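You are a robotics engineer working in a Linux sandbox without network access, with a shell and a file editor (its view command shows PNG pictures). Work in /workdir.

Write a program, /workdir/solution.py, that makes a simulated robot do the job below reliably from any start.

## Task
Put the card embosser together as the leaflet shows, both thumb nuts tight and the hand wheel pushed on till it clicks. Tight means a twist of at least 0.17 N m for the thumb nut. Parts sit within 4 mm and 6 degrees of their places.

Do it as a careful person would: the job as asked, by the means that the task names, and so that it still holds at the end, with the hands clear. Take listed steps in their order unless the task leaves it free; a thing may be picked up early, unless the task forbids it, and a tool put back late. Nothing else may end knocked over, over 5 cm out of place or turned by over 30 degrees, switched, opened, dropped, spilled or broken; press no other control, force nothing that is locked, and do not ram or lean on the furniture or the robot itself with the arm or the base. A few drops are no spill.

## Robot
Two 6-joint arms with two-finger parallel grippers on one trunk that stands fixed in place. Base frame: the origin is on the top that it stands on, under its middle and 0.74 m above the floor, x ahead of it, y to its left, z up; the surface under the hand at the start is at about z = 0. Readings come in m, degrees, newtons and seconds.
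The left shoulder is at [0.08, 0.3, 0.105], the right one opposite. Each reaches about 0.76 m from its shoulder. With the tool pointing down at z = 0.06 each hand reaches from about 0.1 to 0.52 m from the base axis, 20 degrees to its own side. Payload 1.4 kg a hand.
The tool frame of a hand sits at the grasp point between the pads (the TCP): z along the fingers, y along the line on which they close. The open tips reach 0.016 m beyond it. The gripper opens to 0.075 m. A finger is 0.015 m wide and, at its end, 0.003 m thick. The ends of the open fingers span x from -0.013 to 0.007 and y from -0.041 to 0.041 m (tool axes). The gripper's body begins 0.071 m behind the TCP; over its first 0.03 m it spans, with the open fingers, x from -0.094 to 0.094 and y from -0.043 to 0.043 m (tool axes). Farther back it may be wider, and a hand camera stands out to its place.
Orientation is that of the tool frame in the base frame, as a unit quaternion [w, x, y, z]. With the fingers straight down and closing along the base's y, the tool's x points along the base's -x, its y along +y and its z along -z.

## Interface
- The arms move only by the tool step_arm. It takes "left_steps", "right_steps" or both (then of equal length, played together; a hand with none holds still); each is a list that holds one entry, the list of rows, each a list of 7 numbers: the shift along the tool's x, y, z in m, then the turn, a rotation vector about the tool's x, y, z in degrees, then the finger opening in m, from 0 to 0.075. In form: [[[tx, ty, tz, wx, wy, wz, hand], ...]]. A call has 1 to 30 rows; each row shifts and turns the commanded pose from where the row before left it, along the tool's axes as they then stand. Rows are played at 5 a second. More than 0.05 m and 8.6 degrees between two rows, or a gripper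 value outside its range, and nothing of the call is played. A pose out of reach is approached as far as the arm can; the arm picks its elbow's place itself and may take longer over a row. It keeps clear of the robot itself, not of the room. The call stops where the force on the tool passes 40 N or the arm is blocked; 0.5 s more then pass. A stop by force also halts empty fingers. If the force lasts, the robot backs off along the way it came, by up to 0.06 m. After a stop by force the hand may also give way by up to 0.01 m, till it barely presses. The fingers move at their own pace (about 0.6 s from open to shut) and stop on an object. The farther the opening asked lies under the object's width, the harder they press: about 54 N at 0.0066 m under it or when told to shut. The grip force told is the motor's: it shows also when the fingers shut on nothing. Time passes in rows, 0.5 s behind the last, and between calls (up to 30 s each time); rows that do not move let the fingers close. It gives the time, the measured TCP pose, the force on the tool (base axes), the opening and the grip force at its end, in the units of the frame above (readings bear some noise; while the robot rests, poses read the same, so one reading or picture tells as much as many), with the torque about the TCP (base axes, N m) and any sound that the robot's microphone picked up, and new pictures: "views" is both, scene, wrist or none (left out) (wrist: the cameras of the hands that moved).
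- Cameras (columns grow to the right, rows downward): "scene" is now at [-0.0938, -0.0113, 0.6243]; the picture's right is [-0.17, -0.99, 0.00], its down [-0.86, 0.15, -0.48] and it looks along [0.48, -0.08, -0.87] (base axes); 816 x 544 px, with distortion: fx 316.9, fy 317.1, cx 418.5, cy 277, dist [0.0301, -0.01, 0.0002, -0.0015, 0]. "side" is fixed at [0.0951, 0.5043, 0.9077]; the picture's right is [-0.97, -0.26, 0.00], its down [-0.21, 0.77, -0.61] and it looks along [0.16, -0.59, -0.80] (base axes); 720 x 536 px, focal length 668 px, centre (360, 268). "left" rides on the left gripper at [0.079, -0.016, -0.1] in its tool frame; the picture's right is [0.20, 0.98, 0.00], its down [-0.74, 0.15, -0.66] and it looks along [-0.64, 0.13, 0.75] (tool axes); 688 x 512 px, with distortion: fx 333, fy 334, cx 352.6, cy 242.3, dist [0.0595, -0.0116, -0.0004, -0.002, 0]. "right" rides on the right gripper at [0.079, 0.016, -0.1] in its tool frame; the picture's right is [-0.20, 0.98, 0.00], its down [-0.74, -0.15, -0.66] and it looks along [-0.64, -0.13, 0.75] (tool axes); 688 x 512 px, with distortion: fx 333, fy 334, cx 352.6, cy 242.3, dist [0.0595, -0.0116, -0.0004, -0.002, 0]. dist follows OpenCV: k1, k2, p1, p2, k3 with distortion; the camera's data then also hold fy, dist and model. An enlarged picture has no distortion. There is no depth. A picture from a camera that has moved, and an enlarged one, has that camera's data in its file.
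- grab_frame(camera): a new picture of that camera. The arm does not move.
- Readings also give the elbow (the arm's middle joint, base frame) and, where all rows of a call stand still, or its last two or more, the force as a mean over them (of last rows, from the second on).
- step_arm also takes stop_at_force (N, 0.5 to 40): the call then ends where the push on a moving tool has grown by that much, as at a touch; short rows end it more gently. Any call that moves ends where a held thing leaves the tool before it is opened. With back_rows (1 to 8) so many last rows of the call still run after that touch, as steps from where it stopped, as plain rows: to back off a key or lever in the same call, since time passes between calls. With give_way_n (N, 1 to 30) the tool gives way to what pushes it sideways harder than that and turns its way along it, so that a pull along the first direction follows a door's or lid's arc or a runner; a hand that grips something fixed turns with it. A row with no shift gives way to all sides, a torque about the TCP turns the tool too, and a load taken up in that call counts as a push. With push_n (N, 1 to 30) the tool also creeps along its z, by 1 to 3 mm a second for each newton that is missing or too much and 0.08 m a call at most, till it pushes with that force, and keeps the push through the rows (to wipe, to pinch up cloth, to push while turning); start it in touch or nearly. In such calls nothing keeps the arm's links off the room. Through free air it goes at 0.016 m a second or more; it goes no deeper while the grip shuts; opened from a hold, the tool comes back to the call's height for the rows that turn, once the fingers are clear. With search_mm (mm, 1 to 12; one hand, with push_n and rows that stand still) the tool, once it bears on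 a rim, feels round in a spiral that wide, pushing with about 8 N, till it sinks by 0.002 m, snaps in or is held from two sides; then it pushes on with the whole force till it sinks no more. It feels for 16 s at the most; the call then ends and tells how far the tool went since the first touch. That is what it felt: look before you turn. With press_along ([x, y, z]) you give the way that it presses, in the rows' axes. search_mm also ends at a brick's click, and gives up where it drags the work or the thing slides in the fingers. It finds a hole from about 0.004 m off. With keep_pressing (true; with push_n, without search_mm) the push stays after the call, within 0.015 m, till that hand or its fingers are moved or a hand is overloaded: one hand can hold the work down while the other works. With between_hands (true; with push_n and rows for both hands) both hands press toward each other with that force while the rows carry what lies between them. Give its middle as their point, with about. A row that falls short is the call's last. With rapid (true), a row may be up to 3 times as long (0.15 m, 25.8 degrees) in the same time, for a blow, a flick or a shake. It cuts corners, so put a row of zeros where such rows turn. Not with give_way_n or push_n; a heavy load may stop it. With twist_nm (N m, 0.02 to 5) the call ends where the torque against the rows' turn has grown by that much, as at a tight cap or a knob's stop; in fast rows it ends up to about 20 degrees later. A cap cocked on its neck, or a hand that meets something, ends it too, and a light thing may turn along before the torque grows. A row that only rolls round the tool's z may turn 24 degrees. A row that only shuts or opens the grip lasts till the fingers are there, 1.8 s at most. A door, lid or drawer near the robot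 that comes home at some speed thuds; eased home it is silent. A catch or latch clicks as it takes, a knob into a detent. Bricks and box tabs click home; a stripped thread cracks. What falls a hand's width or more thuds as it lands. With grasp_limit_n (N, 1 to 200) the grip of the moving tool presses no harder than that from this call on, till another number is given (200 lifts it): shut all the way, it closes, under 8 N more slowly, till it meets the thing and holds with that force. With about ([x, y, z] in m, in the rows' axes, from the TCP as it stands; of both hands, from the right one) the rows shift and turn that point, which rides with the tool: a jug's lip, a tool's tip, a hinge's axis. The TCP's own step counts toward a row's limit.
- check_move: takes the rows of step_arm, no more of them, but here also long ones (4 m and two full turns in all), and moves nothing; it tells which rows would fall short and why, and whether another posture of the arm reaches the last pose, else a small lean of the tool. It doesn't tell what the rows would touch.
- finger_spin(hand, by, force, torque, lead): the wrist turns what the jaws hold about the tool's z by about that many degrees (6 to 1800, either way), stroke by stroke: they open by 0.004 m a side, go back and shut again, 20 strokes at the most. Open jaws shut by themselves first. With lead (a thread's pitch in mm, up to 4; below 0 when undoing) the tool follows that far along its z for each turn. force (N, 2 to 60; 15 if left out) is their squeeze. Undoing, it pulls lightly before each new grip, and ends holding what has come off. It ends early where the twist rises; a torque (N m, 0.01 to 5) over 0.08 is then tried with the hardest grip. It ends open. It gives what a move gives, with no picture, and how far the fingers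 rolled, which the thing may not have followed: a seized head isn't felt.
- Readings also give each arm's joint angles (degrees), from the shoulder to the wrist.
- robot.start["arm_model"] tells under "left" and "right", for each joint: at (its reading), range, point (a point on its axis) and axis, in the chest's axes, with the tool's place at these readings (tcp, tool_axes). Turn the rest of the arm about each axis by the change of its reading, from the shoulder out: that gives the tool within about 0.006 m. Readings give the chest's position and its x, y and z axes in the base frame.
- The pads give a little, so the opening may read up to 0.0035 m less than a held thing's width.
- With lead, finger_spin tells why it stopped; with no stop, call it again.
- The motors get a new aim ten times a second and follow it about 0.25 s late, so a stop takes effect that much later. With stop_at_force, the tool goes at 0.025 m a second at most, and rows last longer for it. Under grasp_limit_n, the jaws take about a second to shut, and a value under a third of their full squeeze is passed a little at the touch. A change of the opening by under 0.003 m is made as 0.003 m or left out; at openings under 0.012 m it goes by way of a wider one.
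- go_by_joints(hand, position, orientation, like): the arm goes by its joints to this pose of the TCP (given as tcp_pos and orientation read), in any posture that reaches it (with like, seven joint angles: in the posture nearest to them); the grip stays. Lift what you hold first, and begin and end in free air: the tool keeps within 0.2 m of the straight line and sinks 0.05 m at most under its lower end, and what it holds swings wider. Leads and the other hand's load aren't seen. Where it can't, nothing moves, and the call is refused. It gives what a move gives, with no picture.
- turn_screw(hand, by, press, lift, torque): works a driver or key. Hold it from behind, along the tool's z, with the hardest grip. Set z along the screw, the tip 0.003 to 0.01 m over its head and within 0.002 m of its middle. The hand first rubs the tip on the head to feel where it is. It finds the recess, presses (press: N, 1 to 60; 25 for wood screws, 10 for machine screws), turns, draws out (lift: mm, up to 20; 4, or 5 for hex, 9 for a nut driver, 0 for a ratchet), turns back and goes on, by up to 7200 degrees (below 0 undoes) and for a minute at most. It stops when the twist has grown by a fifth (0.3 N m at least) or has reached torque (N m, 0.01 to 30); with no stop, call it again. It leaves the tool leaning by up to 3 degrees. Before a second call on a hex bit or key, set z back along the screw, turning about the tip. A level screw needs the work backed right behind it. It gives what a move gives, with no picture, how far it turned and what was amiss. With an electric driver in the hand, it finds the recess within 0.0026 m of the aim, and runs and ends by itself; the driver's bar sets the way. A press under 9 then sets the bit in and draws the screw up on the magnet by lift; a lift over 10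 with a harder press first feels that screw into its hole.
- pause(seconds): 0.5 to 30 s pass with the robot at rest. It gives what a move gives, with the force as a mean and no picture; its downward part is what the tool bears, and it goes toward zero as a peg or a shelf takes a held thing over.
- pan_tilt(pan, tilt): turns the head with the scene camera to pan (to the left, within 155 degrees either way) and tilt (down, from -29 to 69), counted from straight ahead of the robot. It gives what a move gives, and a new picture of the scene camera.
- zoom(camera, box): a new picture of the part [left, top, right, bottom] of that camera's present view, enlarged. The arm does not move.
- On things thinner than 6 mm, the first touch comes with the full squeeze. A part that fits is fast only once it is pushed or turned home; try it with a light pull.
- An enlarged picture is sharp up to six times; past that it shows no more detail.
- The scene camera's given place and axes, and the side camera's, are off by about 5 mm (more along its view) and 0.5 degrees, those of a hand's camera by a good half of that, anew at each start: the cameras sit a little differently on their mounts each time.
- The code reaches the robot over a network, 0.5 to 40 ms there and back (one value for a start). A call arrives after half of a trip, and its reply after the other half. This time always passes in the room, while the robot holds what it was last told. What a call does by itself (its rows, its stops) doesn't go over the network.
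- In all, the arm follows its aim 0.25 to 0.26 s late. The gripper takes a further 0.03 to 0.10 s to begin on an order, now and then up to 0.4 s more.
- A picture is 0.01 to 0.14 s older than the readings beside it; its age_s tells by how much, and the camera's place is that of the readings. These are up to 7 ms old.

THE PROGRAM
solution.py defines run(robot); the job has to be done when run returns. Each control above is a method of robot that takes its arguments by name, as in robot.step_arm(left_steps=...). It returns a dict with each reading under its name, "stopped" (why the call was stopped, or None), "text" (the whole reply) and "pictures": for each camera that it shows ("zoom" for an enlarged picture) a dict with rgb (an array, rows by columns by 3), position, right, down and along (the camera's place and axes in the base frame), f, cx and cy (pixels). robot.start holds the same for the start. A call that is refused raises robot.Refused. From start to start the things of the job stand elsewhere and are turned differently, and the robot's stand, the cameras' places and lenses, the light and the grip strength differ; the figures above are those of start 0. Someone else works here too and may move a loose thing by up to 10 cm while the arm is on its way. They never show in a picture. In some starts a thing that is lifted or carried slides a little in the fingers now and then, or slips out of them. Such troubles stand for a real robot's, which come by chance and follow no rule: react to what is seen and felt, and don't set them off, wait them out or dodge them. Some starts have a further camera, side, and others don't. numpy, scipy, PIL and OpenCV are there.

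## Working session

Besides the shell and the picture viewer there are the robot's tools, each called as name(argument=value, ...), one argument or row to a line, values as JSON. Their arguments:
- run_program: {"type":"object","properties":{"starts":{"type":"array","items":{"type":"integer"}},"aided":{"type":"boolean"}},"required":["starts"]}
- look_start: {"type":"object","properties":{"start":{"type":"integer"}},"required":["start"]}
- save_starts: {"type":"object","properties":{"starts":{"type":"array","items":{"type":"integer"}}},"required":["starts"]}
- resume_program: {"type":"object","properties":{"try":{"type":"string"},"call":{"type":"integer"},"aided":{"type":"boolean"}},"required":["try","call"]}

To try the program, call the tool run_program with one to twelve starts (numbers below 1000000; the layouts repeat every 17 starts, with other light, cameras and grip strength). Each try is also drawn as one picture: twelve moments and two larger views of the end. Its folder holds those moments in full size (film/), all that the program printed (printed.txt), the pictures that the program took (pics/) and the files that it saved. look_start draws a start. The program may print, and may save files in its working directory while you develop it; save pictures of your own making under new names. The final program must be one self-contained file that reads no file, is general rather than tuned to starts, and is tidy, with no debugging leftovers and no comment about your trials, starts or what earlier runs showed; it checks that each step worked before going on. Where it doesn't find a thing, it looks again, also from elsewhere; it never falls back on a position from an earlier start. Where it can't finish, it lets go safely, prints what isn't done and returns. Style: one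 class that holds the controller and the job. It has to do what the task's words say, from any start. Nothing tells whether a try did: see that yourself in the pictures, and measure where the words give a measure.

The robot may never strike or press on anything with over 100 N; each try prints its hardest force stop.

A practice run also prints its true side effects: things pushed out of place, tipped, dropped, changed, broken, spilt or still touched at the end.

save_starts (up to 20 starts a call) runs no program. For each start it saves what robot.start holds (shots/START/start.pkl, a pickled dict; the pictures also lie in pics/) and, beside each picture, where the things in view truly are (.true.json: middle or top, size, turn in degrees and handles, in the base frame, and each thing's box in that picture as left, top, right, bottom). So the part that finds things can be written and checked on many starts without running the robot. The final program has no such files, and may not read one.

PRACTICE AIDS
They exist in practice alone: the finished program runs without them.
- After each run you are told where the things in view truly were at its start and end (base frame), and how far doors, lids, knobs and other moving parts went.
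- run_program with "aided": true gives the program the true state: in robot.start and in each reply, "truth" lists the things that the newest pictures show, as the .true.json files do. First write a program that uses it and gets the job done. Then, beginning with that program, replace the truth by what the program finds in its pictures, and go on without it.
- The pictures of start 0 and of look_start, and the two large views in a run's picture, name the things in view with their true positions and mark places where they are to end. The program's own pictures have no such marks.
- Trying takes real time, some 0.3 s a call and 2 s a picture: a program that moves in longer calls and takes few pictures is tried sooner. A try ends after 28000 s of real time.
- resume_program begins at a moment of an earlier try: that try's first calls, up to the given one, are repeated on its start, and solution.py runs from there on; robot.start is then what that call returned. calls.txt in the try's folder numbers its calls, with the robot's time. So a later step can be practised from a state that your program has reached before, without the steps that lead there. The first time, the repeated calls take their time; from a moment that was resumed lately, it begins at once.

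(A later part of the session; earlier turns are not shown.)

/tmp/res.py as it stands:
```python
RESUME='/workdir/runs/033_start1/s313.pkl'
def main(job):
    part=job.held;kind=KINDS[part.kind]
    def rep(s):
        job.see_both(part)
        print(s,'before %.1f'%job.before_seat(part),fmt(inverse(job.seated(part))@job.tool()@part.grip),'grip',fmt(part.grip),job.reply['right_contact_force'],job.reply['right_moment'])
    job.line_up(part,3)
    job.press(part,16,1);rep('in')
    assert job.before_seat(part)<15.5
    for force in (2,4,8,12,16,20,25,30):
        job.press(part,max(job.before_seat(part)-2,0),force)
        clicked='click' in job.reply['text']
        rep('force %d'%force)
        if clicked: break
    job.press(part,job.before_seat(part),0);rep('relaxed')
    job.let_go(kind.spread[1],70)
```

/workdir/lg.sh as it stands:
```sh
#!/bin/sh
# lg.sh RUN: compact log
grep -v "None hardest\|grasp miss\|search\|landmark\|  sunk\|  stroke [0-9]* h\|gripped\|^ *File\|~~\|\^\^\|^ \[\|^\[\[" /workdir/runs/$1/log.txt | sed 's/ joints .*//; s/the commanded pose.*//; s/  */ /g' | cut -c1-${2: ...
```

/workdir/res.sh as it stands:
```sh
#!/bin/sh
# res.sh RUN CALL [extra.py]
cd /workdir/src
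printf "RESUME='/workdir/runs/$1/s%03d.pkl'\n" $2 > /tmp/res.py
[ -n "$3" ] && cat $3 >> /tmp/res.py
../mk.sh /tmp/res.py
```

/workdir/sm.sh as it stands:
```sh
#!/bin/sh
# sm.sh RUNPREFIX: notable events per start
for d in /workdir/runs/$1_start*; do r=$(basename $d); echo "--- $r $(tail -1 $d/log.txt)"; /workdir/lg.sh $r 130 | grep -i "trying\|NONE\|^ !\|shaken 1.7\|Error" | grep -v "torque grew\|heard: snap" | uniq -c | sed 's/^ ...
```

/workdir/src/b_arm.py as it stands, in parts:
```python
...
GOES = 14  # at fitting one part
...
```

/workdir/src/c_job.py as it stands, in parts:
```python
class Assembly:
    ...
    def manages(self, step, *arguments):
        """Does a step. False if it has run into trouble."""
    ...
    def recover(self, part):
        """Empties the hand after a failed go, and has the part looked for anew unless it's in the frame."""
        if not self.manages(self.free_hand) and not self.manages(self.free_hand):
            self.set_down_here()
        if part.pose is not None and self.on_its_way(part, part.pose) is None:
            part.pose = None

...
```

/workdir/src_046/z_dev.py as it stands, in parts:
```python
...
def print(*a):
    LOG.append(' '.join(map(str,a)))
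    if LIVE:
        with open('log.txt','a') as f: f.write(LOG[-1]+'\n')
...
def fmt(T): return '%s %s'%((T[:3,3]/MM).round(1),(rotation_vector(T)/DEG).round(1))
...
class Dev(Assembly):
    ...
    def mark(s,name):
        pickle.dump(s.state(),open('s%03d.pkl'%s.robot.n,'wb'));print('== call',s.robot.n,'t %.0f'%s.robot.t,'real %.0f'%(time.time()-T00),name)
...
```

```bash
cd /workdir; sed -i 's/"trying\\|/"trouble\\|trying\\|/' sm.sh; cat > mk.sh <<'EOF'
#!/bin/sh
# mk.sh [extra.py]: development build; mk.sh final: the program alone
cd /workdir/src
if [ "$1" = final ]; then cat a_lib.py b_arm.py c_job.py | grep -v '#DEV$' > ../solution.py; else cat a_lib.py b_arm.py c_job.py z_dev.py $1 > ../solution.py; fi
python3 -m py_compile ../solution.py
EOF
./mk.sh final; wc solution.py; awk 'length>120' solution.py; python3 -m pyflakes solution.py 2>&1 | head; ./res.sh 044_start50 81; ./lg.sh 044_start50 | head -40
```

```text
 1677 10053 83774 solution.py
        return [lathe((12.7, 4), (12.7, 13), n=32), lathe((12, 13), (12, 14), n=32), lathe((9.8, 0), (9.8, 4), n=32), loop(circle(3.35, n=16), 14)]
        return (apply(at, item.coarse.probes)[:, None] + np.vstack([np.eye(3), -np.eye(3)]) * margin * MM).reshape(-1, 3)
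            off = self.astray(part, tool_at(self.arm, self.advanced(part, self.readings(), height)) @ part.grip, kind.entry)
python3.13: No module named pyflakes
 moored [ 0.05 0.03 0. -0.02 -0.03 0.01]
offset [ 0. 0.09 0.52 1.07 1.21 -1.45] mount [-3.6 -1. 5.7] [0. 0. 0.1] frame [376.2 -69.3 0. ] [ 0. 0. -0.1]
 votes 0.12
== call 19 t 49 real 149 feed table
 plan feed table ease 4.0 [-0. -1.2 53.1] [ 7.9 -7.9 89.8] [ 247.3 -259.5 3.1] [-0. 0. 0.6]
 line up 34 height 2.6 off [-0.49 -0.9 0.16]
 seen in 6.9
 down 0.1 [0.5, 0.4, 1.0]
 seen down -0.4
 placed 43 ('0.80 0.91', '[-0.1 0.2 -0.5] [ 0.1 -0. 0. ]')
== call 45 t 106 real 188 rubber roller
 plan rubber roller ease 3.9 [-0. -2.6 7.2] [ 15.7 -15.7 89. ] [ 406. -333.7 18.4] [-0. 0. 0.1]
 votes 0.35
 votes 0.52
 votes 0.59
 line up 60 height 1.3 off [ 0.26 -0.18 0.1 ]
 seen in 6.0
 down 1.0 [-0.3, -0.3, -1.6]
 seen down 0.3
 placed 69 ('0.98 0.55', '[ 0.4 -2.5 -0.3] [ 1.4 -0. 0.1]')
 votes 0.89
== call 69 t 163 real 230 bearing block
 plan bearing block ease 3.6 [-1.9 0. 26.5] [ 0. -10. 0.] [ 279.7 -343. 1.9] [-0. 0. -0.9]
 ! 81 step_arm stopped in row 5 (right hand): the held thing left the tool; 
Trying again: the bearing block has left the fingers.
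== call 81 t 189 real 244 bearing block
 moored [ 0.05 -0.03 0.08 0.02 0.06 0.01]
 plan bearing block ease 3.6 [-1.9 0. 26.5] [ 0. -10. 0.] [ 280.7 -387.5 3.4] [-0. 0. 0.3]
 line up 103 height 3.0 off [-0.88 -0.44 0.18]
 line up 105 height 2.5 off [-0.5 -0.34 0.07]
 line up 107 height 5.7 off [-0.06 -0.11 0.11]
 seen in 7.0
 down 3.0 [0.1, -0.4, 0.0]
 seen down 1.6
 placed 116 ('0.96 0.54', '[ 0.4 -0.6 0.3] [-1.7 0.7 -0.3]')
== call 116 t 262 real 290 bearing block
 plan bearing block ease 3.1 [-2.9 0. 26.3] [ 0. -15. 0.] [ 279.7 -342.7 2.5] [-0. 0. -1.]
 see 118 bearing block NONE
== call 118 t 265 real 293 bearing block
Trying again: the bearing block isn't to be found.
```

```bash
cd /workdir; cat > dev/x61.py <<'EOF'
def main(job):
    for p in job.parts: print(p.kind,p.pose is not None and fmt(p.pose))
    job.recover(job.parts[2])
    job.parts[:]=job.parts
    for part in job.parts[:4]:
        for _ in range(GOES):
            if part.fitted is None:
                job.mark(part.kind)
                if not job.manages(job.fit_part, part):
                    job.recover(part)
EOF
./res.sh 044_start50 81 /workdir/dev/x61.py
```

```text
(no output)
```

resume_program(
  try="044_start50",
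  call=81,
)

```text
start 50: the program ran to its end; ended at 546 s after 152 calls; force stops 0; side effects: none; picture: runs/047_start50/film.png
truly, at the start (base frame, m): rubber roller middle [0.413, -0.316, 0.022], turned -179.0 degrees; fluted roller middle [0.476, -0.325, 0.022], turned -179.0 degrees; bearing block middle [0.288, -0.335, 0.016], turned -89.0 degrees; pressure block middle [0.241, -0.336, 0.015], turned -89.0 degrees; bearing block middle [0.289, -0.38, 0.016], turned -89.0 degrees; pressure block middle [0.242, -0.381, 0.015], turned -89.0 degrees; bridge plate middle [0.345, -0.282, 0.018], turned -89.0 degrees; feed table middle [0.255, -0.254, 0.03], turned -89.0 degrees; thumb nut middle [0.291, -0.426, 0.013], turned -89.0 degrees; thumb nut middle [0.241, -0.427, 0.013], turned -89.0 degrees; hand wheel middle [0.347, -0.41, 0.032], turned 1.0 degrees; parts board middle [0.364, -0.322, 0.007], turned -89.0 degrees; tie ribbon middle [0.364, 0.105, 0.001]; leaflet middle [0.634, -0.27, 0.133], turned -90.0 degrees; leaflet middle [0.634, 0.16, 0.133], turned -90.0 degrees; leaflet middle [0.634, 0.59, 0.133], turned -90.0 degrees
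truly, at the end (base frame, m): rubber roller middle [0.38, -0.056, 0.046], turned 0.0 degrees; fluted roller middle [0.476, -0.325, 0.022], turned -179.0 degrees; bearing block middle [0.38, -0.005, 0.062], turned 90.0 degrees; pressure block middle [0.241, -0.336, 0.015], turned -89.0 degrees; bearing block middle [0.38, -0.125, 0.062], turned -89.0 degrees; pressure block middle [0.242, -0.381, 0.015], turned -89.0 degrees; bridge plate middle [0.347, -0.282, 0.018], turned -88.0 degrees; feed table middle [0.326, -0.065, 0.038], turned -90.0 degrees; thumb nut middle [0.291, -0.426, 0.013], turned -89.0 degrees; thumb nut middle [0.241, -0.427, 0.013], turned -89.0 degrees; hand wheel middle [0.347, -0.41, 0.032], turned 1.0 degrees; tie ribbon middle [0.364, 0.105, 0.001]; leaflet middle [0.634, 0.16, 0.133], turned -90.0 degrees; leaflet middle [0.634, 0.59, 0.133], turned -90.0 degrees; parts board middle [0.364, -0.322, 0.007], turned -89.0 degrees; leaflet middle [0.634, -0.27, 0.133], turned -90.0 degrees
== call 233 t 546 real 231 end unfitted ['fluted roller', 'pressure block']
```

```bash
cd /workdir; ./lg.sh 047_start50 170 | sed -n 12,100p
```

```text
 moored [ 0.03 -0.04 0.07 0.02 0.08 0.01]
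== call 85 t 193 real 1 bearing block
 see 89 bearing block NONE
 plan bearing block ease 2.5 [-3.8 0. 26. ] [ 0. -20. 0.] [ 279.7 -342.7 2.5] [-0. 0. -1.]
 see 91 bearing block NONE
== call 91 t 206 real 13 bearing block
 plan bearing block ease 3.6 [-1.9 0. 26.5] [ 0. -10. 0.] [ 286.1 -389.7 1.5] [ 0.1 -0.3 -177.4]
 line up 110 height 3.9 off [-0.13 -0.61 0.17]
 line up 112 height 2.4 off [ 0.63 -0.41 0.06]
 line up 114 height 5.6 off [-0.69 -1.49 0.14]
 line up 116 height 6.9 off [0.58 0.69 0.11]
 line up 118 height 3.5 off [0.5 0.7 0.13]
 line up 120 height 4.2 off [-0.04 -0.3 0.07]
 seen in 4.6
 down 1.9 [1.1, 2.2, -0.7]
 seen down 0.6
 placed 129 ('0.98 0.56', '[ 0.6 -0.6 -0. ] [-0.7 0.8 0.9]')
== call 129 t 302 real 74 bearing block
 plan bearing block ease -99.0 False [ 303.1 -343.2 13.7] [ 4.1 125.6 125.1]
 stage 2.1 ('[ 293.7 -332.6 23.7] [ -1.7 -45. -3.5]', '[ 222.4 -108.9 13.9] [-39.4 81. 6.2]', '[ 233.9 -108.8 26.9] [ 12.1 20.8 -59.3]')
== call 153 t 359 real 116 bearing block
 plan bearing block ease -99.0 False [ 218.8 -110.2 8.9] [-22.8 89.3 23.2]
 stage 1.6 ('[ 221.6 -108.8 21.2] [ 7.9 -27.9 28.5]', '[ 233. -107.2 4.1] [-11.5 -19.9 -59.4]', '[ 235.5 -111.5 24.6] [ 19.9 34.4 -57.8]')
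 ! 165 step_arm stopped in row 25 (right hand): the held thing left the tool; 
Trouble: the bearing block has left the fingers.
 moored [ 0.07 -0.06 -0.04 0.02 0.07 -0. ]
== call 169 t 397 real 137 bearing block
 plan bearing block ease -99.0 False [ 253. -149.1 6.2] [-90.7 53.2 90.6]
 stage 1.1 ('[ 245.1 -135.1 19. ] [-26.1 15.8 117.5]', '[ 227.4 -103.9 4.1] [ 0. 22. -0.1]', '[ 221.4 -103.9 23.8] [ -0.1 -43. -0.1]')
== call 201 t 470 real 190 bearing block
 plan bearing block ease 3.1 [-2.9 0. 26.3] [ 0. -15. 0.] [ 232. -106.7 1.6] [0.3 0.1 0.4]
 line up 218 height 4.9 off [1.74 0.2 0.08]
 line up 220 height 2.0 off [-0.34 -1.81 0.07]
 line up 222 height 7.4 off [0.46 0.95 0.09]
 line up 224 height 5.9 off [-0.19 -0.15 0.07]
 seen in 6.4
 down 2.2 [-0.4, -1.3, -2.4]
 seen down -0.3
 placed 233 ('1.00 0.56', '[ 0.7 -0.6 0.2] [-0.8 0.5 0.6]')
== call 233 t 546 real 231 end
```

```bash
cd /workdir; ./mk.sh
```

```text
(no output)
```

run_program(
  starts=[100,101,102,103,104,105,106,107,108,109,110,111],
)

```text
start 100: the program ran to its end; ended at 1983 s after 720 calls; force stops 0; side effects: none; picture: runs/048_start100/film.png
truly, at the start (base frame, m): rubber roller middle [0.406, -0.321, 0.022], turned 179.0 degrees; fluted roller middle [0.468, -0.331, 0.022], turned 179.0 degrees; bearing block middle [0.28, -0.336, 0.016], turned -91.0 degrees; pressure block middle [0.233, -0.335, 0.015], turned -91.0 degrees; bearing block middle [0.28, -0.381, 0.016], turned -91.0 degrees; pressure block middle [0.233, -0.38, 0.015], turned -91.0 degrees; bridge plate middle [0.339, -0.285, 0.018], turned -91.0 degrees; feed table middle [0.249, -0.254, 0.03], turned -91.0 degrees; thumb nut middle [0.281, -0.427, 0.013], turned -91.0 degrees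; thumb nut middle [0.231, -0.426, 0.013], turned -91.0 degrees; hand wheel middle [0.337, -0.413, 0.032], turned -1.0 degrees; parts board middle [0.356, -0.325, 0.007], turned -91.0 degrees; tie ribbon middle [0.364, 0.105, 0.001]; leaflet middle [0.634, -0.27, 0.133], turned -90.0 degrees; leaflet middle [0.634, 0.16, 0.133], turned -90.0 degrees; leaflet middle [0.634, 0.59, 0.133], turned -90.0 degrees
truly, at the end (base frame, m): rubber roller middle [0.38, -0.056, 0.046], turned 0.0 degrees; fluted roller middle [0.38, -0.067, 0.078], turned -180.0 degrees; bearing block middle [0.38, -0.125, 0.062], turned -90.0 degrees; pressure block middle [0.38, -0.005, 0.093], turned -90.0 degrees; bearing block middle [0.38, -0.005, 0.062], turned -90.0 degrees; pressure block middle [0.38, -0.125, 0.093], turned -90.0 degrees; bridge plate middle [0.381, -0.065, 0.106], turned -90.0 degrees; feed table middle [0.326, -0.065, 0.038], turned -90.0 degrees; thumb nut middle [0.397, -0.005, 0.117], turned 159.0 degrees; thumb nut middle [0.363, -0.125, 0.117], turned 148.0 degrees; hand wheel middle [0.38, 0.016, 0.046], turned 180.0 degrees; tie ribbon middle [0.363, 0.104, 0.001]; leaflet middle [0.634, 0.59, 0.133], turned -90.0 degrees; parts board middle [0.356, -0.325, 0.007], turned -91.0 degrees; leaflet middle [0.634, 0.16, 0.133], turned -90.0 degrees; leaflet middle [0.634, -0.27, 0.133], turned -90.0 degrees
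== call 720 t 1983 real 1152 end unfitted []

start 101: the program ran to its end; ended at 1872 s after 685 calls; force stops 0; side effects: none; picture: runs/048_start101/film.png
truly, at the start (base frame, m): rubber roller middle [0.413, -0.316, 0.022], turned -179.0 degrees; fluted roller middle [0.476, -0.325, 0.022], turned -179.0 degrees; bearing block middle [0.288, -0.335, 0.016], turned -89.0 degrees; pressure block middle [0.241, -0.336, 0.015], turned -89.0 degrees; bearing block middle [0.289, -0.38, 0.016], turned -89.0 degrees; pressure block middle [0.242, -0.381, 0.015], turned -89.0 degrees; bridge plate middle [0.345, -0.282, 0.018], turned -89.0 degrees; feed table middle [0.255, -0.254, 0.03], turned -89.0 degrees; thumb nut middle [0.291, -0.426, 0.013], turned -89.0 degrees; thumb nut middle [0.241, -0.427, 0.013], turned -89.0 degrees; hand wheel middle [0.347, -0.41, 0.032], turned 1.0 degrees; parts board middle [0.364, -0.322, 0.007], turned -89.0 degrees; tie ribbon middle [0.364, 0.105, 0.001]; leaflet middle [0.634, -0.27, 0.133], turned -90.0 degrees; leaflet middle [0.634, 0.16, 0.133], turned -90.0 degrees; leaflet middle [0.634, 0.59, 0.133], turned -90.0 degrees
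truly, at the end (base frame, m): rubber roller middle [0.38, -0.056, 0.046], turned 0.0 degrees; fluted roller middle [0.38, -0.063, 0.078], turned 180.0 degrees; bearing block middle [0.38, -0.005, 0.062], turned -90.0 degrees; pressure block middle [0.38, -0.005, 0.093], turned -90.0 degrees; bearing block middle [0.38, -0.125, 0.062], turned -90.0 degrees; bridge plate middle [0.38, -0.065, 0.106], turned -91.0 degrees; feed table middle [0.326, -0.065, 0.038], turned -90.0 degrees; thumb nut middle [0.397, -0.005, 0.117], turned 160.0 degrees; thumb nut middle [0.363, -0.125, 0.117], turned 149.0 degrees; hand wheel middle [0.38, 0.016, 0.046], turned 180.0 degrees; tie ribbon middle [0.364, 0.105, 0.001]; leaflet middle [0.634, 0.59, 0.133], turned -90.0 degrees; parts board middle [0.36, -0.324, 0.007], turned -90.0 degrees; leaflet middle [0.634, 0.16, 0.133], turned -90.0 degrees; leaflet middle [0.634, -0.27, 0.133], turned -90.0 degrees
== call 685 t 1872 real 1087 end unfitted []

start 102: the program ran to its end; ended at 3350 s after 1129 calls; force stops 0; side effects: none; picture: runs/048_start102/film.png
truly, at the start (base frame, m): rubber roller middle [0.409, -0.305, 0.022], turned 172.0 degrees; fluted roller middle [0.47, -0.324, 0.022], turned 172.0 degrees; bearing block middle [0.282, -0.304, 0.016], turned -98.0 degrees; pressure block middle [0.236, -0.297, 0.015], turned -98.0 degrees; bearing block middle [0.276, -0.348, 0.016], turned -98.0 degrees; pressure block middle [0.229, -0.341, 0.015], turned -98.0 degrees; bridge plate middle [0.347, -0.261, 0.018], turned -98.0 degrees; feed table middle [0.263, -0.218, 0.03], turned -98.0 degrees; thumb nut middle [0.271, -0.394, 0.013], turned -98.0 degrees; thumb nut middle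 [0.222, -0.387, 0.013], turned -98.0 degrees; hand wheel middle [0.329, -0.387, 0.032], turned -8.0 degrees; parts board middle [0.359, -0.303, 0.007], turned -98.0 degrees; tie ribbon middle [0.364, 0.105, 0.001]; leaflet middle [0.634, -0.27, 0.133], turned -90.0 degrees; leaflet middle [0.634, 0.16, 0.133], turned -90.0 degrees; leaflet middle [0.634, 0.59, 0.133], turned -90.0 degrees
truly, at the end (base frame, m): rubber roller middle [0.38, -0.056, 0.046], turned 180.0 degrees; fluted roller middle [0.38, -0.066, 0.078], turned -180.0 degrees; bearing block middle [0.38, -0.125, 0.062], turned -90.0 degrees; pressure block middle [0.38, -0.125, 0.093], turned -90.0 degrees; bearing block middle [0.38, -0.005, 0.062], turned -90.0 degrees; pressure block middle [0.38, -0.004, 0.093], turned -90.0 degrees; bridge plate middle [0.38, -0.066, 0.106], turned -90.0 degrees; feed table middle [0.326, -0.065, 0.038], turned -90.0 degrees; thumb nut middle [0.363, -0.125, 0.117], turned -124.0 degrees; thumb nut middle [0.452, -0.037, 0.007], turned -89.0 degrees; hand wheel middle [0.329, -0.387, 0.032], turned -8.0 degrees; tie ribbon middle [0.364, 0.105, 0.001]; parts board middle [0.359, -0.303, 0.007], turned -98.0 degrees; leaflet middle [0.634, 0.59, 0.133], turned -90.0 degrees; leaflet middle [0.634, 0.16, 0.133], turned -90.0 degrees; leaflet middle [0.634, -0.27, 0.133], turned -90.0 degrees
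== call 1129 t 3350 real 1703 end unfitted ['thumb nut', 'hand wheel']

start 103: the program ran to its end; ended at 1753 s after 659 calls; force stops 0; side effects: none; picture: runs/048_start103/film.png
truly, at the start (base frame, m): rubber roller middle [0.406, -0.261, 0.022], turned -179.0 degrees; fluted roller middle [0.469, -0.27, 0.022], turned -179.0 degrees; bearing block middle [0.281, -0.28, 0.016], turned -89.0 degrees; pressure block middle [0.234, -0.281, 0.015], turned -89.0 degrees; bearing block middle [0.281, -0.325, 0.016], turned -89.0 degrees; pressure block middle [0.234, -0.326, 0.015], turned -89.0 degrees; bridge plate middle [0.338, -0.227, 0.018], turned -89.0 degrees; feed table middle [0.247, -0.199, 0.03], turned -89.0 degrees; thumb nut middle [0.284, -0.371, 0.013], turned -89.0 degrees; thumb nut middle [0.234, -0.372, 0.013], turned -89.0 degrees; hand wheel middle [0.34, -0.355, 0.032], turned 1.0 degrees; parts board middle [0.356, -0.267, 0.007], turned -89.0 degrees; tie ribbon middle [0.364, 0.105, 0.001]; leaflet middle [0.634, -0.27, 0.133], turned -90.0 degrees; leaflet middle [0.634, 0.16, 0.133], turned -90.0 degrees; leaflet middle [0.634, 0.59, 0.133], turned -90.0 degrees
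truly, at the end (base frame, m): rubber roller middle [0.38, -0.056, 0.046], turned 0.0 degrees; fluted roller middle [0.38, -0.064, 0.078], turned 180.0 degrees; bearing block middle [0.38, -0.005, 0.062], turned -90.0 degrees; pressure block middle [0.38, -0.125, 0.093], turned -90.0 degrees; bearing block middle [0.38, -0.125, 0.062], turned -90.0 degrees; pressure block middle [0.38, -0.005, 0.093], turned -90.0 degrees; bridge plate middle [0.38, -0.064, 0.106], turned -90.0 degrees; feed table middle [0.326, -0.065, 0.038], turned -90.0 degrees; thumb nut middle [0.363, -0.125, 0.117], turned -107.0 degrees; thumb nut middle [0.397, -0.005, 0.117], turned -105.0 degrees; hand wheel middle [0.38, 0.016, 0.046], turned -180.0 degrees; tie ribbon middle [0.364, 0.105, 0.001]; parts board middle [0.356, -0.267, 0.007], turned -89.0 degrees; leaflet middle [0.634, 0.59, 0.133], turned -90.0 degrees; leaflet middle [0.634, 0.16, 0.133], turned -90.0 degrees; leaflet middle [0.634, -0.27, 0.133], turned -90.0 degrees
== call 659 t 1753 real 1020 end unfitted []

start 104: the program ran to its end; ended at 2063 s after 745 calls; force stops 0; side effects: none; picture: runs/048_start104/film.png
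truly, at the start (base frame, m): rubber roller middle [0.351, -0.272, 0.022], turned -173.0 degrees; fluted roller middle [0.415, -0.273, 0.022], turned -173.0 degrees; bearing block middle [0.229, -0.305, 0.016], turned -83.0 degrees; pressure block middle [0.182, -0.311, 0.015], turned -83.0 degrees; bearing block middle [0.235, -0.349, 0.016], turned -83.0 degrees; pressure block middle [0.188, -0.355, 0.015], turned -83.0 degrees; bridge plate middle [0.28, -0.246, 0.018], turned -83.0 degrees; feed table middle [0.187, -0.228, 0.03], turned -83.0 degrees; thumb nut middle [0.243, -0.395, 0.013], turned -83.0 degrees; thumb nut middle [0.193, -0.401, 0.013], turned -83.0 degrees; hand wheel middle [0.296, -0.373, 0.032], turned 7.0 degrees; parts board middle [0.303, -0.283, 0.007], turned -83.0 degrees; leaflet middle [0.584, -0.22, 0.133], turned -90.0 degrees; tie ribbon middle [0.314, 0.155, 0.001]; leaflet middle [0.584, 0.21, 0.133], turned -90.0 degrees; leaflet middle [0.584, 0.64, 0.133], turned -90.0 degrees
truly, at the end (base frame, m): rubber roller middle [0.33, -0.006, 0.046], turned 0.0 degrees; fluted roller middle [0.33, -0.017, 0.078], turned -180.0 degrees; bearing block middle [0.33, 0.045, 0.062], turned 90.0 degrees; pressure block middle [0.33, 0.045, 0.093], turned 90.0 degrees; bearing block middle [0.33, -0.075, 0.062], turned -90.0 degrees; pressure block middle [0.33, -0.075, 0.093], turned 90.0 degrees; bridge plate middle [0.33, -0.014, 0.106], turned -90.0 degrees; feed table middle [0.276, -0.015, 0.038], turned -90.0 degrees; thumb nut middle [0.313, -0.075, 0.117], turned -178.0 degrees; thumb nut middle [0.347, 0.045, 0.117], turned -31.0 degrees; hand wheel middle [0.33, 0.066, 0.046], turned 180.0 degrees; tie ribbon middle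 [0.314, 0.155, 0.001]; leaflet middle [0.584, 0.21, 0.133], turned -90.0 degrees; leaflet middle [0.584, 0.64, 0.133], turned -90.0 degrees; parts board middle [0.302, -0.283, 0.007], turned -83.0 degrees; leaflet middle [0.584, -0.22, 0.133], turned -90.0 degrees
== call 745 t 2062 real 1302 end unfitted []

start 105: the program ran to its end; ended at 1711 s after 633 calls; force stops 0; side effects: none; picture: runs/048_start105/film.png
truly, at the start (base frame, m): rubber roller middle [0.395, -0.267, 0.022], turned -170.0 degrees; fluted roller middle [0.459, -0.266, 0.022], turned -170.0 degrees; bearing block middle [0.275, -0.305, 0.016], turned -80.0 degrees; pressure block middle [0.228, -0.313, 0.015], turned -80.0 degrees; bearing block middle [0.282, -0.349, 0.016], turned -80.0 degrees; pressure block middle [0.236, -0.357, 0.015], turned -80.0 degrees; bridge plate middle [0.323, -0.244, 0.018], turned -80.0 degrees; feed table middle [0.229, -0.229, 0.03], turned -80.0 degrees; thumb nut middle [0.292, -0.394, 0.013], turned -80.0 degrees; thumb nut middle [0.243, -0.403, 0.013], turned -80.0 degrees; hand wheel middle [0.345, -0.37, 0.032], turned 10.0 degrees; parts board middle [0.348, -0.28, 0.007], turned -80.0 degrees; tie ribbon middle [0.364, 0.105, 0.001]; leaflet middle [0.634, -0.27, 0.133], turned -90.0 degrees; leaflet middle [0.634, 0.16, 0.133], turned -90.0 degrees; leaflet middle [0.634, 0.59, 0.133], turned -90.0 degrees
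truly, at the end (base frame, m): rubber roller middle [0.38, -0.056, 0.046], turned 0.0 degrees; fluted roller middle [0.38, -0.066, 0.078], turned 180.0 degrees; bearing block middle [0.38, -0.005, 0.062], turned -90.0 degrees; pressure block middle [0.38, -0.005, 0.093], turned 90.0 degrees; bearing block middle [0.38, -0.125, 0.062], turned -90.0 degrees; pressure block middle [0.38, -0.125, 0.093], turned -90.0 degrees; bridge plate middle [0.38, -0.064, 0.106], turned -91.0 degrees; feed table middle [0.326, -0.065, 0.038], turned -89.0 degrees; thumb nut middle [0.397, -0.005, 0.117], turned -88.0 degrees; thumb nut middle [0.363, -0.125, 0.117], turned -102.0 degrees; hand wheel middle [0.38, 0.016, 0.046], turned -180.0 degrees; tie ribbon middle [0.364, 0.105, 0.001]; parts board middle [0.347, -0.28, 0.007], turned -80.0 degrees; leaflet middle [0.634, 0.59, 0.133], turned -90.0 degrees; leaflet middle [0.634, 0.16, 0.133], turned -90.0 degrees; leaflet middle [0.634, -0.27, 0.133], turned -90.0 degrees
== call 633 t 1711 real 978 end unfitted []

start 106: the program ran to its end; ended at 1823 s after 667 calls; force stops 0; side effects: none; picture: runs/048_start106/film.png
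truly, at the start (base frame, m): rubber roller middle [0.392, -0.296, 0.022], turned -168.0 degrees; fluted roller middle [0.455, -0.293, 0.022], turned -168.0 degrees; bearing block middle [0.273, -0.339, 0.016], turned -78.0 degrees; pressure block middle [0.227, -0.348, 0.015], turned -78.0 degrees; bearing block middle [0.282, -0.383, 0.016], turned -78.0 degrees; pressure block middle [0.236, -0.392, 0.015], turned -78.0 degrees; bridge plate middle [0.319, -0.276, 0.018], turned -78.0 degrees; feed table middle [0.224, -0.265, 0.03], turned -78.0 degrees; thumb nut middle [0.293, -0.427, 0.013], turned -78.0 degrees; thumb nut middle [0.244, -0.438, 0.013], turned -78.0 degrees; hand wheel middle [0.345, -0.401, 0.032], turned 12.0 degrees; parts board middle [0.344, -0.311, 0.007], turned -78.0 degrees; tie ribbon middle [0.364, 0.105, 0.001]; leaflet middle [0.634, -0.27, 0.133], turned -90.0 degrees; leaflet middle [0.634, 0.16, 0.133], turned -90.0 degrees; leaflet middle [0.634, 0.59, 0.133], turned -90.0 degrees
truly, at the end (base frame, m): rubber roller middle [0.38, -0.056, 0.046], turned 180.0 degrees; fluted roller middle [0.38, -0.064, 0.078], turned 180.0 degrees; bearing block middle [0.38, -0.005, 0.062], turned -90.0 degrees; pressure block middle [0.38, -0.005, 0.093], turned -90.0 degrees; bearing block middle [0.38, -0.125, 0.062], turned -90.0 degrees; pressure block middle [0.38, -0.125, 0.093], turned -90.0 degrees; bridge plate middle [0.38, -0.066, 0.106], turned -90.0 degrees; feed table middle [0.326, -0.065, 0.038], turned -90.0 degrees; thumb nut middle [0.363, -0.125, 0.117], turned 19.0 degrees; thumb nut middle [0.397, -0.005, 0.117], turned -24.0 degrees; hand wheel middle [0.38, 0.016, 0.046], turned 180.0 degrees; tie ribbon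 middle [0.364, 0.105, 0.001]; parts board middle [0.345, -0.311, 0.007], turned -78.0 degrees; leaflet middle [0.634, 0.59, 0.133], turned -90.0 degrees; leaflet middle [0.634, 0.16, 0.133], turned -90.0 degrees; leaflet middle [0.634, -0.27, 0.133], turned -90.0 degrees
== call 667 t 1822 real 1060 end unfitted []

start 107: the program ran to its end; ended at 1932 s after 714 calls; force stops 0; side effects: none; picture: runs/048_start107/film.png
truly, at the start (base frame, m): rubber roller middle [0.361, -0.277, 0.022], turned 178.0 degrees; fluted roller middle [0.424, -0.288, 0.022], turned 178.0 degrees; bearing block middle [0.236, -0.29, 0.016], turned -92.0 degrees; pressure block middle [0.189, -0.288, 0.015], turned -92.0 degrees; bearing block middle [0.234, -0.335, 0.016], turned -92.0 degrees; pressure block middle [0.188, -0.333, 0.015], turned -92.0 degrees; bridge plate middle [0.295, -0.24, 0.018], turned -92.0 degrees; feed table middle [0.206, -0.207, 0.03], turned -92.0 degrees; thumb nut middle [0.235, -0.381, 0.013], turned -92.0 degrees; thumb nut middle [0.185, -0.379, 0.013], turned -92.0 degrees; hand wheel middle [0.292, -0.368, 0.032], turned -2.0 degrees; parts board middle [0.312, -0.28, 0.007], turned -92.0 degrees; leaflet middle [0.584, -0.22, 0.133], turned -90.0 degrees; tie ribbon middle [0.314, 0.155, 0.001]; leaflet middle [0.584, 0.21, 0.133], turned -90.0 degrees; leaflet middle [0.584, 0.64, 0.133], turned -90.0 degrees
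truly, at the end (base frame, m): rubber roller middle [0.33, -0.006, 0.046], turned 0.0 degrees; fluted roller middle [0.33, -0.017, 0.078], turned -180.0 degrees; bearing block middle [0.33, -0.075, 0.062], turned -90.0 degrees; pressure block middle [0.33, 0.045, 0.093], turned 90.0 degrees; bearing block middle [0.33, 0.045, 0.062], turned 90.0 degrees; pressure block middle [0.33, -0.075, 0.093], turned -90.0 degrees; bridge plate middle [0.329, -0.014, 0.106], turned -90.0 degrees; feed table middle [0.276, -0.015, 0.038], turned -90.0 degrees; thumb nut middle [0.347, 0.045, 0.117], turned 154.0 degrees; thumb nut middle [0.313, -0.075, 0.117], turned 144.0 degrees; hand wheel middle [0.33, 0.067, 0.046], turned 180.0 degrees; tie ribbon middle [0.314, 0.155, 0.001]; leaflet middle [0.584, 0.21, 0.133], turned -90.0 degrees; leaflet middle [0.584, 0.64, 0.133], turned -90.0 degrees; parts board middle [0.313, -0.28, 0.007], turned -92.0 degrees; leaflet middle [0.584, -0.22, 0.133], turned -90.0 degrees
== call 714 t 1932 real 1125 end unfitted []

start 108: the program ran to its end; ended at 1973 s after 744 calls; force stops 0; side effects: none; picture: runs/048_start108/film.png
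truly, at the start (base frame, m): rubber roller middle [0.409, -0.317, 0.022], turned 175.0 degrees; fluted roller middle [0.471, -0.332, 0.022], turned 175.0 degrees; bearing block middle [0.283, -0.322, 0.016], turned -95.0 degrees; pressure block middle [0.236, -0.318, 0.015], turned -95.0 degrees; bearing block middle [0.279, -0.367, 0.016], turned -95.0 degrees; pressure block middle [0.232, -0.363, 0.015], turned -95.0 degrees; bridge plate middle [0.346, -0.276, 0.018], turned -95.0 degrees; feed table middle [0.259, -0.237, 0.03], turned -95.0 degrees; thumb nut middle [0.277, -0.413, 0.013], turned -95.0 degrees; thumb nut middle [0.227, -0.408, 0.013], turned -95.0 degrees; hand wheel middle [0.334, -0.403, 0.032], turned -5.0 degrees; parts board middle [0.36, -0.317, 0.007], turned -95.0 degrees; tie ribbon middle [0.364, 0.105, 0.001]; leaflet middle [0.634, -0.27, 0.133], turned -90.0 degrees; leaflet middle [0.634, 0.16, 0.133], turned -90.0 degrees; leaflet middle [0.634, 0.59, 0.133], turned -90.0 degrees
truly, at the end (base frame, m): rubber roller middle [0.38, -0.056, 0.046], turned 0.0 degrees; fluted roller middle [0.38, -0.063, 0.078], turned -180.0 degrees; bearing block middle [0.38, -0.125, 0.062], turned -90.0 degrees; pressure block middle [0.38, -0.005, 0.093], turned -90.0 degrees; bearing block middle [0.38, -0.005, 0.062], turned -90.0 degrees; pressure block middle [0.38, -0.125, 0.093], turned -90.0 degrees; bridge plate middle [0.38, -0.065, 0.106], turned -90.0 degrees; feed table middle [0.326, -0.065, 0.038], turned -90.0 degrees; thumb nut middle [0.363, -0.125, 0.117], turned -130.0 degrees; thumb nut middle [0.397, -0.005, 0.117], turned -90.0 degrees; hand wheel middle [0.38, 0.016, 0.046], turned -180.0 degrees; tie ribbon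 middle [0.364, 0.105, 0.001]; parts board middle [0.36, -0.317, 0.007], turned -95.0 degrees; leaflet middle [0.634, 0.59, 0.133], turned -90.0 degrees; leaflet middle [0.634, -0.27, 0.133], turned -90.0 degrees; leaflet middle [0.634, 0.16, 0.133], turned -90.0 degrees
== call 744 t 1973 real 1087 end unfitted []

start 109: the program ran to its end; ended at 1729 s after 649 calls; force stops 0; side effects: none; picture: runs/048_start109/film.png
truly, at the start (base frame, m): rubber roller middle [0.406, -0.272, 0.022], turned -170.0 degrees; fluted roller middle [0.469, -0.271, 0.022], turned -170.0 degrees; bearing block middle [0.285, -0.31, 0.016], turned -80.0 degrees; pressure block middle [0.239, -0.318, 0.015], turned -80.0 degrees; bearing block middle [0.293, -0.355, 0.016], turned -80.0 degrees; pressure block middle [0.247, -0.363, 0.015], turned -80.0 degrees; bridge plate middle [0.333, -0.249, 0.018], turned -80.0 degrees; feed table middle [0.24, -0.235, 0.03], turned -80.0 degrees; thumb nut middle [0.303, -0.4, 0.013], turned -80.0 degrees; thumb nut middle [0.253, -0.408, 0.013], turned -80.0 degrees; hand wheel middle [0.355, -0.375, 0.032], turned 10.0 degrees; parts board middle [0.358, -0.285, 0.007], turned -80.0 degrees; tie ribbon middle [0.364, 0.105, 0.001]; leaflet middle [0.634, -0.27, 0.133], turned -90.0 degrees; leaflet middle [0.634, 0.16, 0.133], turned -90.0 degrees; leaflet middle [0.634, 0.59, 0.133], turned -90.0 degrees
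truly, at the end (base frame, m): rubber roller middle [0.38, -0.056, 0.046], turned -180.0 degrees; fluted roller middle [0.38, -0.064, 0.078], turned 180.0 degrees; bearing block middle [0.38, -0.125, 0.062], turned -90.0 degrees; pressure block middle [0.38, -0.005, 0.093], turned -90.0 degrees; bearing block middle [0.38, -0.005, 0.062], turned -90.0 degrees; pressure block middle [0.38, -0.125, 0.093], turned -90.0 degrees; bridge plate middle [0.38, -0.065, 0.106], turned -90.0 degrees; feed table middle [0.326, -0.065, 0.038], turned -90.0 degrees; thumb nut middle [0.397, -0.005, 0.117], turned -94.0 degrees; thumb nut middle [0.363, -0.125, 0.117], turned -119.0 degrees; hand wheel middle [0.38, 0.016, 0.046], turned -180.0 degrees; tie ribbon middle [0.364, 0.105, 0.001]; parts board middle [0.358, -0.286, 0.007], turned -80.0 degrees; leaflet middle [0.634, 0.59, 0.133], turned -90.0 degrees; leaflet middle [0.634, -0.27, 0.133], turned -90.0 degrees; leaflet middle [0.634, 0.16, 0.133], turned -90.0 degrees
== call 649 t 1729 real 976 end unfitted []

start 110: the program ran to its end; ended at 1646 s after 611 calls; force stops 0; side effects: none; picture: runs/048_start110/film.png
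truly, at the start (base frame, m): rubber roller middle [0.391, -0.275, 0.022], turned -171.0 degrees; fluted roller middle [0.455, -0.275, 0.022], turned -171.0 degrees; bearing block middle [0.27, -0.311, 0.016], turned -81.0 degrees; pressure block middle [0.223, -0.318, 0.015], turned -81.0 degrees; bearing block middle [0.277, -0.356, 0.016], turned -81.0 degrees; pressure block middle [0.23, -0.363, 0.015], turned -81.0 degrees; bridge plate middle [0.319, -0.251, 0.018], turned -81.0 degrees; feed table middle [0.226, -0.235, 0.03], turned -81.0 degrees; thumb nut middle [0.286, -0.401, 0.013], turned -81.0 degrees; thumb nut middle [0.236, -0.409, 0.013], turned -81.0 degrees; hand wheel middle [0.339, -0.377, 0.032], turned 9.0 degrees; parts board middle [0.343, -0.288, 0.007], turned -81.0 degrees; tie ribbon middle [0.364, 0.105, 0.001]; leaflet middle [0.634, -0.27, 0.133], turned -90.0 degrees; leaflet middle [0.634, 0.16, 0.133], turned -90.0 degrees; leaflet middle [0.634, 0.59, 0.133], turned -90.0 degrees
truly, at the end (base frame, m): rubber roller middle [0.38, -0.056, 0.046], turned 180.0 degrees; fluted roller middle [0.38, -0.064, 0.078], turned 180.0 degrees; bearing block middle [0.38, -0.125, 0.062], turned -90.0 degrees; pressure block middle [0.38, -0.005, 0.093], turned 90.0 degrees; bearing block middle [0.38, -0.005, 0.062], turned -90.0 degrees; pressure block middle [0.38, -0.125, 0.093], turned -90.0 degrees; bridge plate middle [0.381, -0.065, 0.106], turned -90.0 degrees; feed table middle [0.326, -0.065, 0.038], turned -90.0 degrees; thumb nut middle [0.397, -0.005, 0.117], turned -86.0 degrees; thumb nut middle [0.363, -0.125, 0.117], turned -123.0 degrees; hand wheel middle [0.38, 0.016, 0.046], turned 180.0 degrees; tie ribbon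 middle [0.364, 0.105, 0.001]; parts board middle [0.343, -0.288, 0.007], turned -81.0 degrees; leaflet middle [0.634, 0.59, 0.133], turned -90.0 degrees; leaflet middle [0.634, 0.16, 0.133], turned -90.0 degrees; leaflet middle [0.634, -0.27, 0.133], turned -90.0 degrees
== call 611 t 1646 real 944 end unfitted []

start 111: the program ran to its end; ended at 1922 s after 730 calls; force stops 0; side effects: none; picture: runs/048_start111/film.png
truly, at the start (base frame, m): rubber roller middle [0.404, -0.273, 0.022], turned -180.0 degrees; fluted roller middle [0.467, -0.283, 0.022], turned -180.0 degrees; bearing block middle [0.279, -0.291, 0.016], turned -90.0 degrees; pressure block middle [0.232, -0.291, 0.015], turned -90.0 degrees; bearing block middle [0.279, -0.336, 0.016], turned -90.0 degrees; pressure block middle [0.232, -0.336, 0.015], turned -90.0 degrees; bridge plate middle [0.337, -0.239, 0.018], turned -90.0 degrees; feed table middle [0.246, -0.209, 0.03], turned -90.0 degrees; thumb nut middle [0.282, -0.382, 0.013], turned -90.0 degrees; thumb nut middle [0.232, -0.382, 0.013], turned -90.0 degrees; hand wheel middle [0.338, -0.367, 0.032], turned 0.0 degrees; parts board middle [0.355, -0.279, 0.007], turned -90.0 degrees; tie ribbon middle [0.364, 0.105, 0.001]; leaflet middle [0.634, -0.27, 0.133], turned -90.0 degrees; leaflet middle [0.634, 0.16, 0.133], turned -90.0 degrees; leaflet middle [0.634, 0.59, 0.133], turned -90.0 degrees
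truly, at the end (base frame, m): rubber roller middle [0.38, -0.056, 0.046], turned 0.0 degrees; fluted roller middle [0.38, -0.067, 0.078], turned -180.0 degrees; bearing block middle [0.38, -0.125, 0.062], turned -90.0 degrees; pressure block middle [0.38, -0.005, 0.093], turned -90.0 degrees; bearing block middle [0.38, -0.005, 0.062], turned -90.0 degrees; pressure block middle [0.38, -0.125, 0.093], turned -90.0 degrees; bridge plate middle [0.38, -0.065, 0.106], turned -90.0 degrees; feed table middle [0.327, -0.065, 0.038], turned -90.0 degrees; thumb nut middle [0.363, -0.125, 0.117], turned -106.0 degrees; thumb nut middle [0.397, -0.005, 0.117], turned -128.0 degrees; hand wheel middle [0.38, 0.016, 0.046], turned -180.0 degrees; tie ribbon middle [0.364, 0.105, 0.001]; parts board middle [0.355, -0.279, 0.007], turned -90.0 degrees; leaflet middle [0.634, 0.59, 0.133], turned -90.0 degrees; leaflet middle [0.634, 0.16, 0.133], turned -90.0 degrees; leaflet middle [0.634, -0.27, 0.133], turned -90.0 degrees
== call 730 t 1922 real 1099 end unfitted []
```

```bash
cd /workdir; ./sm.sh 048; ./lg.sh 048_start102 170 | sed -n '/thumb nut/,$p' | head -90
```

```text
--- 048_start100 == call 720 t 1983 real 1152 end
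Trouble: the hand wheel won't go in.;

--- 048_start101 == call 685 t 1872 real 1087 end
see 568 hand wheel NONE;Trouble: the hand wheel won't go in.;

--- 048_start102 == call 1129 t 3350 real 1703 end
Trouble: the rubber roller lies otherwise than it seemed.;Trouble: the bearing block has left the fingers.;! 95 step_arm stopped in row 1 (right hand): the held thing left the tool; ;Trouble: the arm has run into something.;see 449 thumb nut NONE;see 451 thumb nut NONE;! 507 step_arm None heard: thud;! 511 step_arm stopped in row 10 (right hand): the held thing left the tool; ;see 526 thumb nut NONE;see 547 thumb nut NONE;see 568 thumb nut NONE;see 589 thumb nut NONE;see 610 thumb nut NONE;see 631 thumb nut NONE;

--- 048_start103 == call 659 t 1753 real 1020 end
see 302 thumb nut NONE;3  see 618 bridge plate NONE;

--- 048_start104 == call 745 t 2062 real 1302 end
shaken 1.7 in 4.0;see 493 thumb nut NONE;see 658 hand wheel NONE;Trouble: the hand wheel lies otherwise than it seemed.;

--- 048_start105 == call 633 t 1711 real 978 end

--- 048_start106 == call 667 t 1822 real 1060 end

--- 048_start107 == call 714 t 1932 real 1125 end
see 637 hand wheel NONE;

--- 048_start108 == call 744 t 1973 real 1087 end
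shaken 1.7 in -2.1;shaken 1.7 in -1.3;shaken 1.7 in -1.8;shaken 1.7 in -1.2;shaken 1.7 in -0.8;Trouble: the bridge plate won't go in.;see 392 thumb nut NONE;

--- 048_start109 == call 649 t 1729 real 976 end

--- 048_start110 == call 611 t 1646 real 944 end
! 199 step_arm stopped in row 1 (right hand): the held thing left the tool; ;Trouble: the pressure block has left the fingers.;

--- 048_start111 == call 730 t 1922 real 1099 end
shaken 1.7 in -0.6;

== call 283 t 612 real 481 thumb nut
 plan thumb nut ease 4.0 [-2. 0. 21.] [ 0. -10. 0.] [ 271.8 -399.5 4. ] [-0. -0. -0.]
 stud 297 0.91 1.00 [-0.6 0.1 -0. ] [-0. 0. 0.]
 gauge -3.2 aside 5.9
 line up 309 height 4.4 off [-2.57 2.06 -0.03]
 line up 312 height 7.0 off [ 0.09 0.9 -0.07]
 line up 315 height 4.2 off [ 0.6 0.64 -0.04]
 line up 318 height 3.5 off [ 0.32 0.05 -0.02]
 seen in 5.3
 down 6.3 [-0.4, -0.1, -1.0]
 seen down 6.0
 placed 327 ('0.97 1.00', '[ 0.5 -0.4 5.7] [-0.4 1.3 -0. ]')
 stroke 60 10
 ! 428 step_arm stopped in row 7 (right hand): the torque grew by the amount asked; 
 stopped after 28 [-0.03, -0.08, -0.12]
 moored [ 0.04 0. -0.01 -0.01 0.03 -0.31]
 ! 434 step_arm stopped in row 9 (right hand): the torque grew by the amount asked; 
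 stopped after 34 [0.08, 0.01, -0.3]
 moored [-0.01 0.03 -0.01 -0.03 -0.09 -1. ]
 ! 441 step_arm stopped in row 3 (right hand): the torque grew by the amount asked; 
 stopped after 3 [0.01, -0.1, -0.06]
 moored [ 0.03 -0.02 0.03 0.04 -0.07 -1. ]
 final 0.5369505220541443
== call 447 t 1105 real 702 thumb nut
 plan thumb nut ease 3.6 [-3. 0. 20.8] [ 0. -15. 0.] [ 223.2 -390.1 5.4] [-0. -0. 0.]
 see 449 thumb nut NONE
== call 449 t 1112 real 707 thumb nut
 plan thumb nut ease 3.6 [-3. 0. 20.8] [ 0. -15. 0.] [ 230.8 -372.4 5.7] [-0.2 1. 15. ]
 see 451 thumb nut NONE
== call 451 t 1114 real 709 thumb nut
 plan thumb nut ease 2.6 [-3. 0. 20.8] [ 0. -15. 0.] [ 255.4 -330.1 1.5] [-0. -0.4 -0. ]
 stud 469 0.80 0.84 [-0.2 -0. -0. ] [0. 0. 0.]
 gauge 1.5 aside 8.0
 line up 481 height 1.9 off [-0.7 2.23 -0.07]
 line up 484 height 7.8 off [-0.82 -1.06 -0.14]
 line up 487 height 0.0 off [-1.49 -0.49 -0.06]
 line up 490 height 8.3 off [ 0.63 0.27 -0.16]
 seen in 5.3
 down 6.9 [0.6, -1.6, -1.3]
 seen down 5.0
 placed 499 ('0.98 1.00', '[-0.5 0.4 7.2] [2.4 1.3 0. ]')
 stroke 60 20
 ! 507 step_arm None heard: thud
 ! 511 step_arm stopped in row 10 (right hand): the held thing left the tool; 
 stopped after 46 [-0.02, -0.02, -0.04]
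 moored [-0.92 -0.02 -0.12 -0.81 2.51 -0.8 ]
 see 526 thumb nut NONE
 see 547 thumb nut NONE
 see 568 thumb nut NONE
 see 589 thumb nut NONE
 see 610 thumb nut NONE
 see 631 thumb nut NONE
 see 652 thumb nut NONE
 see 673 thumb nut NONE
 see 694 thumb nut NONE
 see 715 thumb nut NONE
 see 736 thumb nut NONE
 see 757 thumb nut NONE
 see 778 thumb nut NONE
 see 799 thumb nut NONE
 see 820 thumb nut NONE
 see 841 thumb nut NONE
 see 862 thumb nut NONE
 see 872 thumb nut NONE
 final None
Trouble: the thumb nut doesn't get tight.
== call 874 t 2811 real 1321 thumb nut
 see 892 thumb nut NONE
 placed 892 None
 see 892 thumb nut NONE
 placed 892 None
 see 894 thumb nut NONE
 placed 894 None
 see 894 thumb nut NONE
 placed 894 None
 see 896 thumb nut NONE
 placed 896 None
 see 896 thumb nut NONE
 placed 896 None
Trouble: the thumb nut isn't to be found.
== call 897 t 2861 real 1358 thumb nut
 see 915 thumb nut NONE
 placed 915 None
 see 915 thumb nut NONE
 placed 915 None
 see 917 thumb nut NONE
 placed 917 None
 see 917 thumb nut NONE
 placed 917 None
 see 919 thumb nut NONE
```

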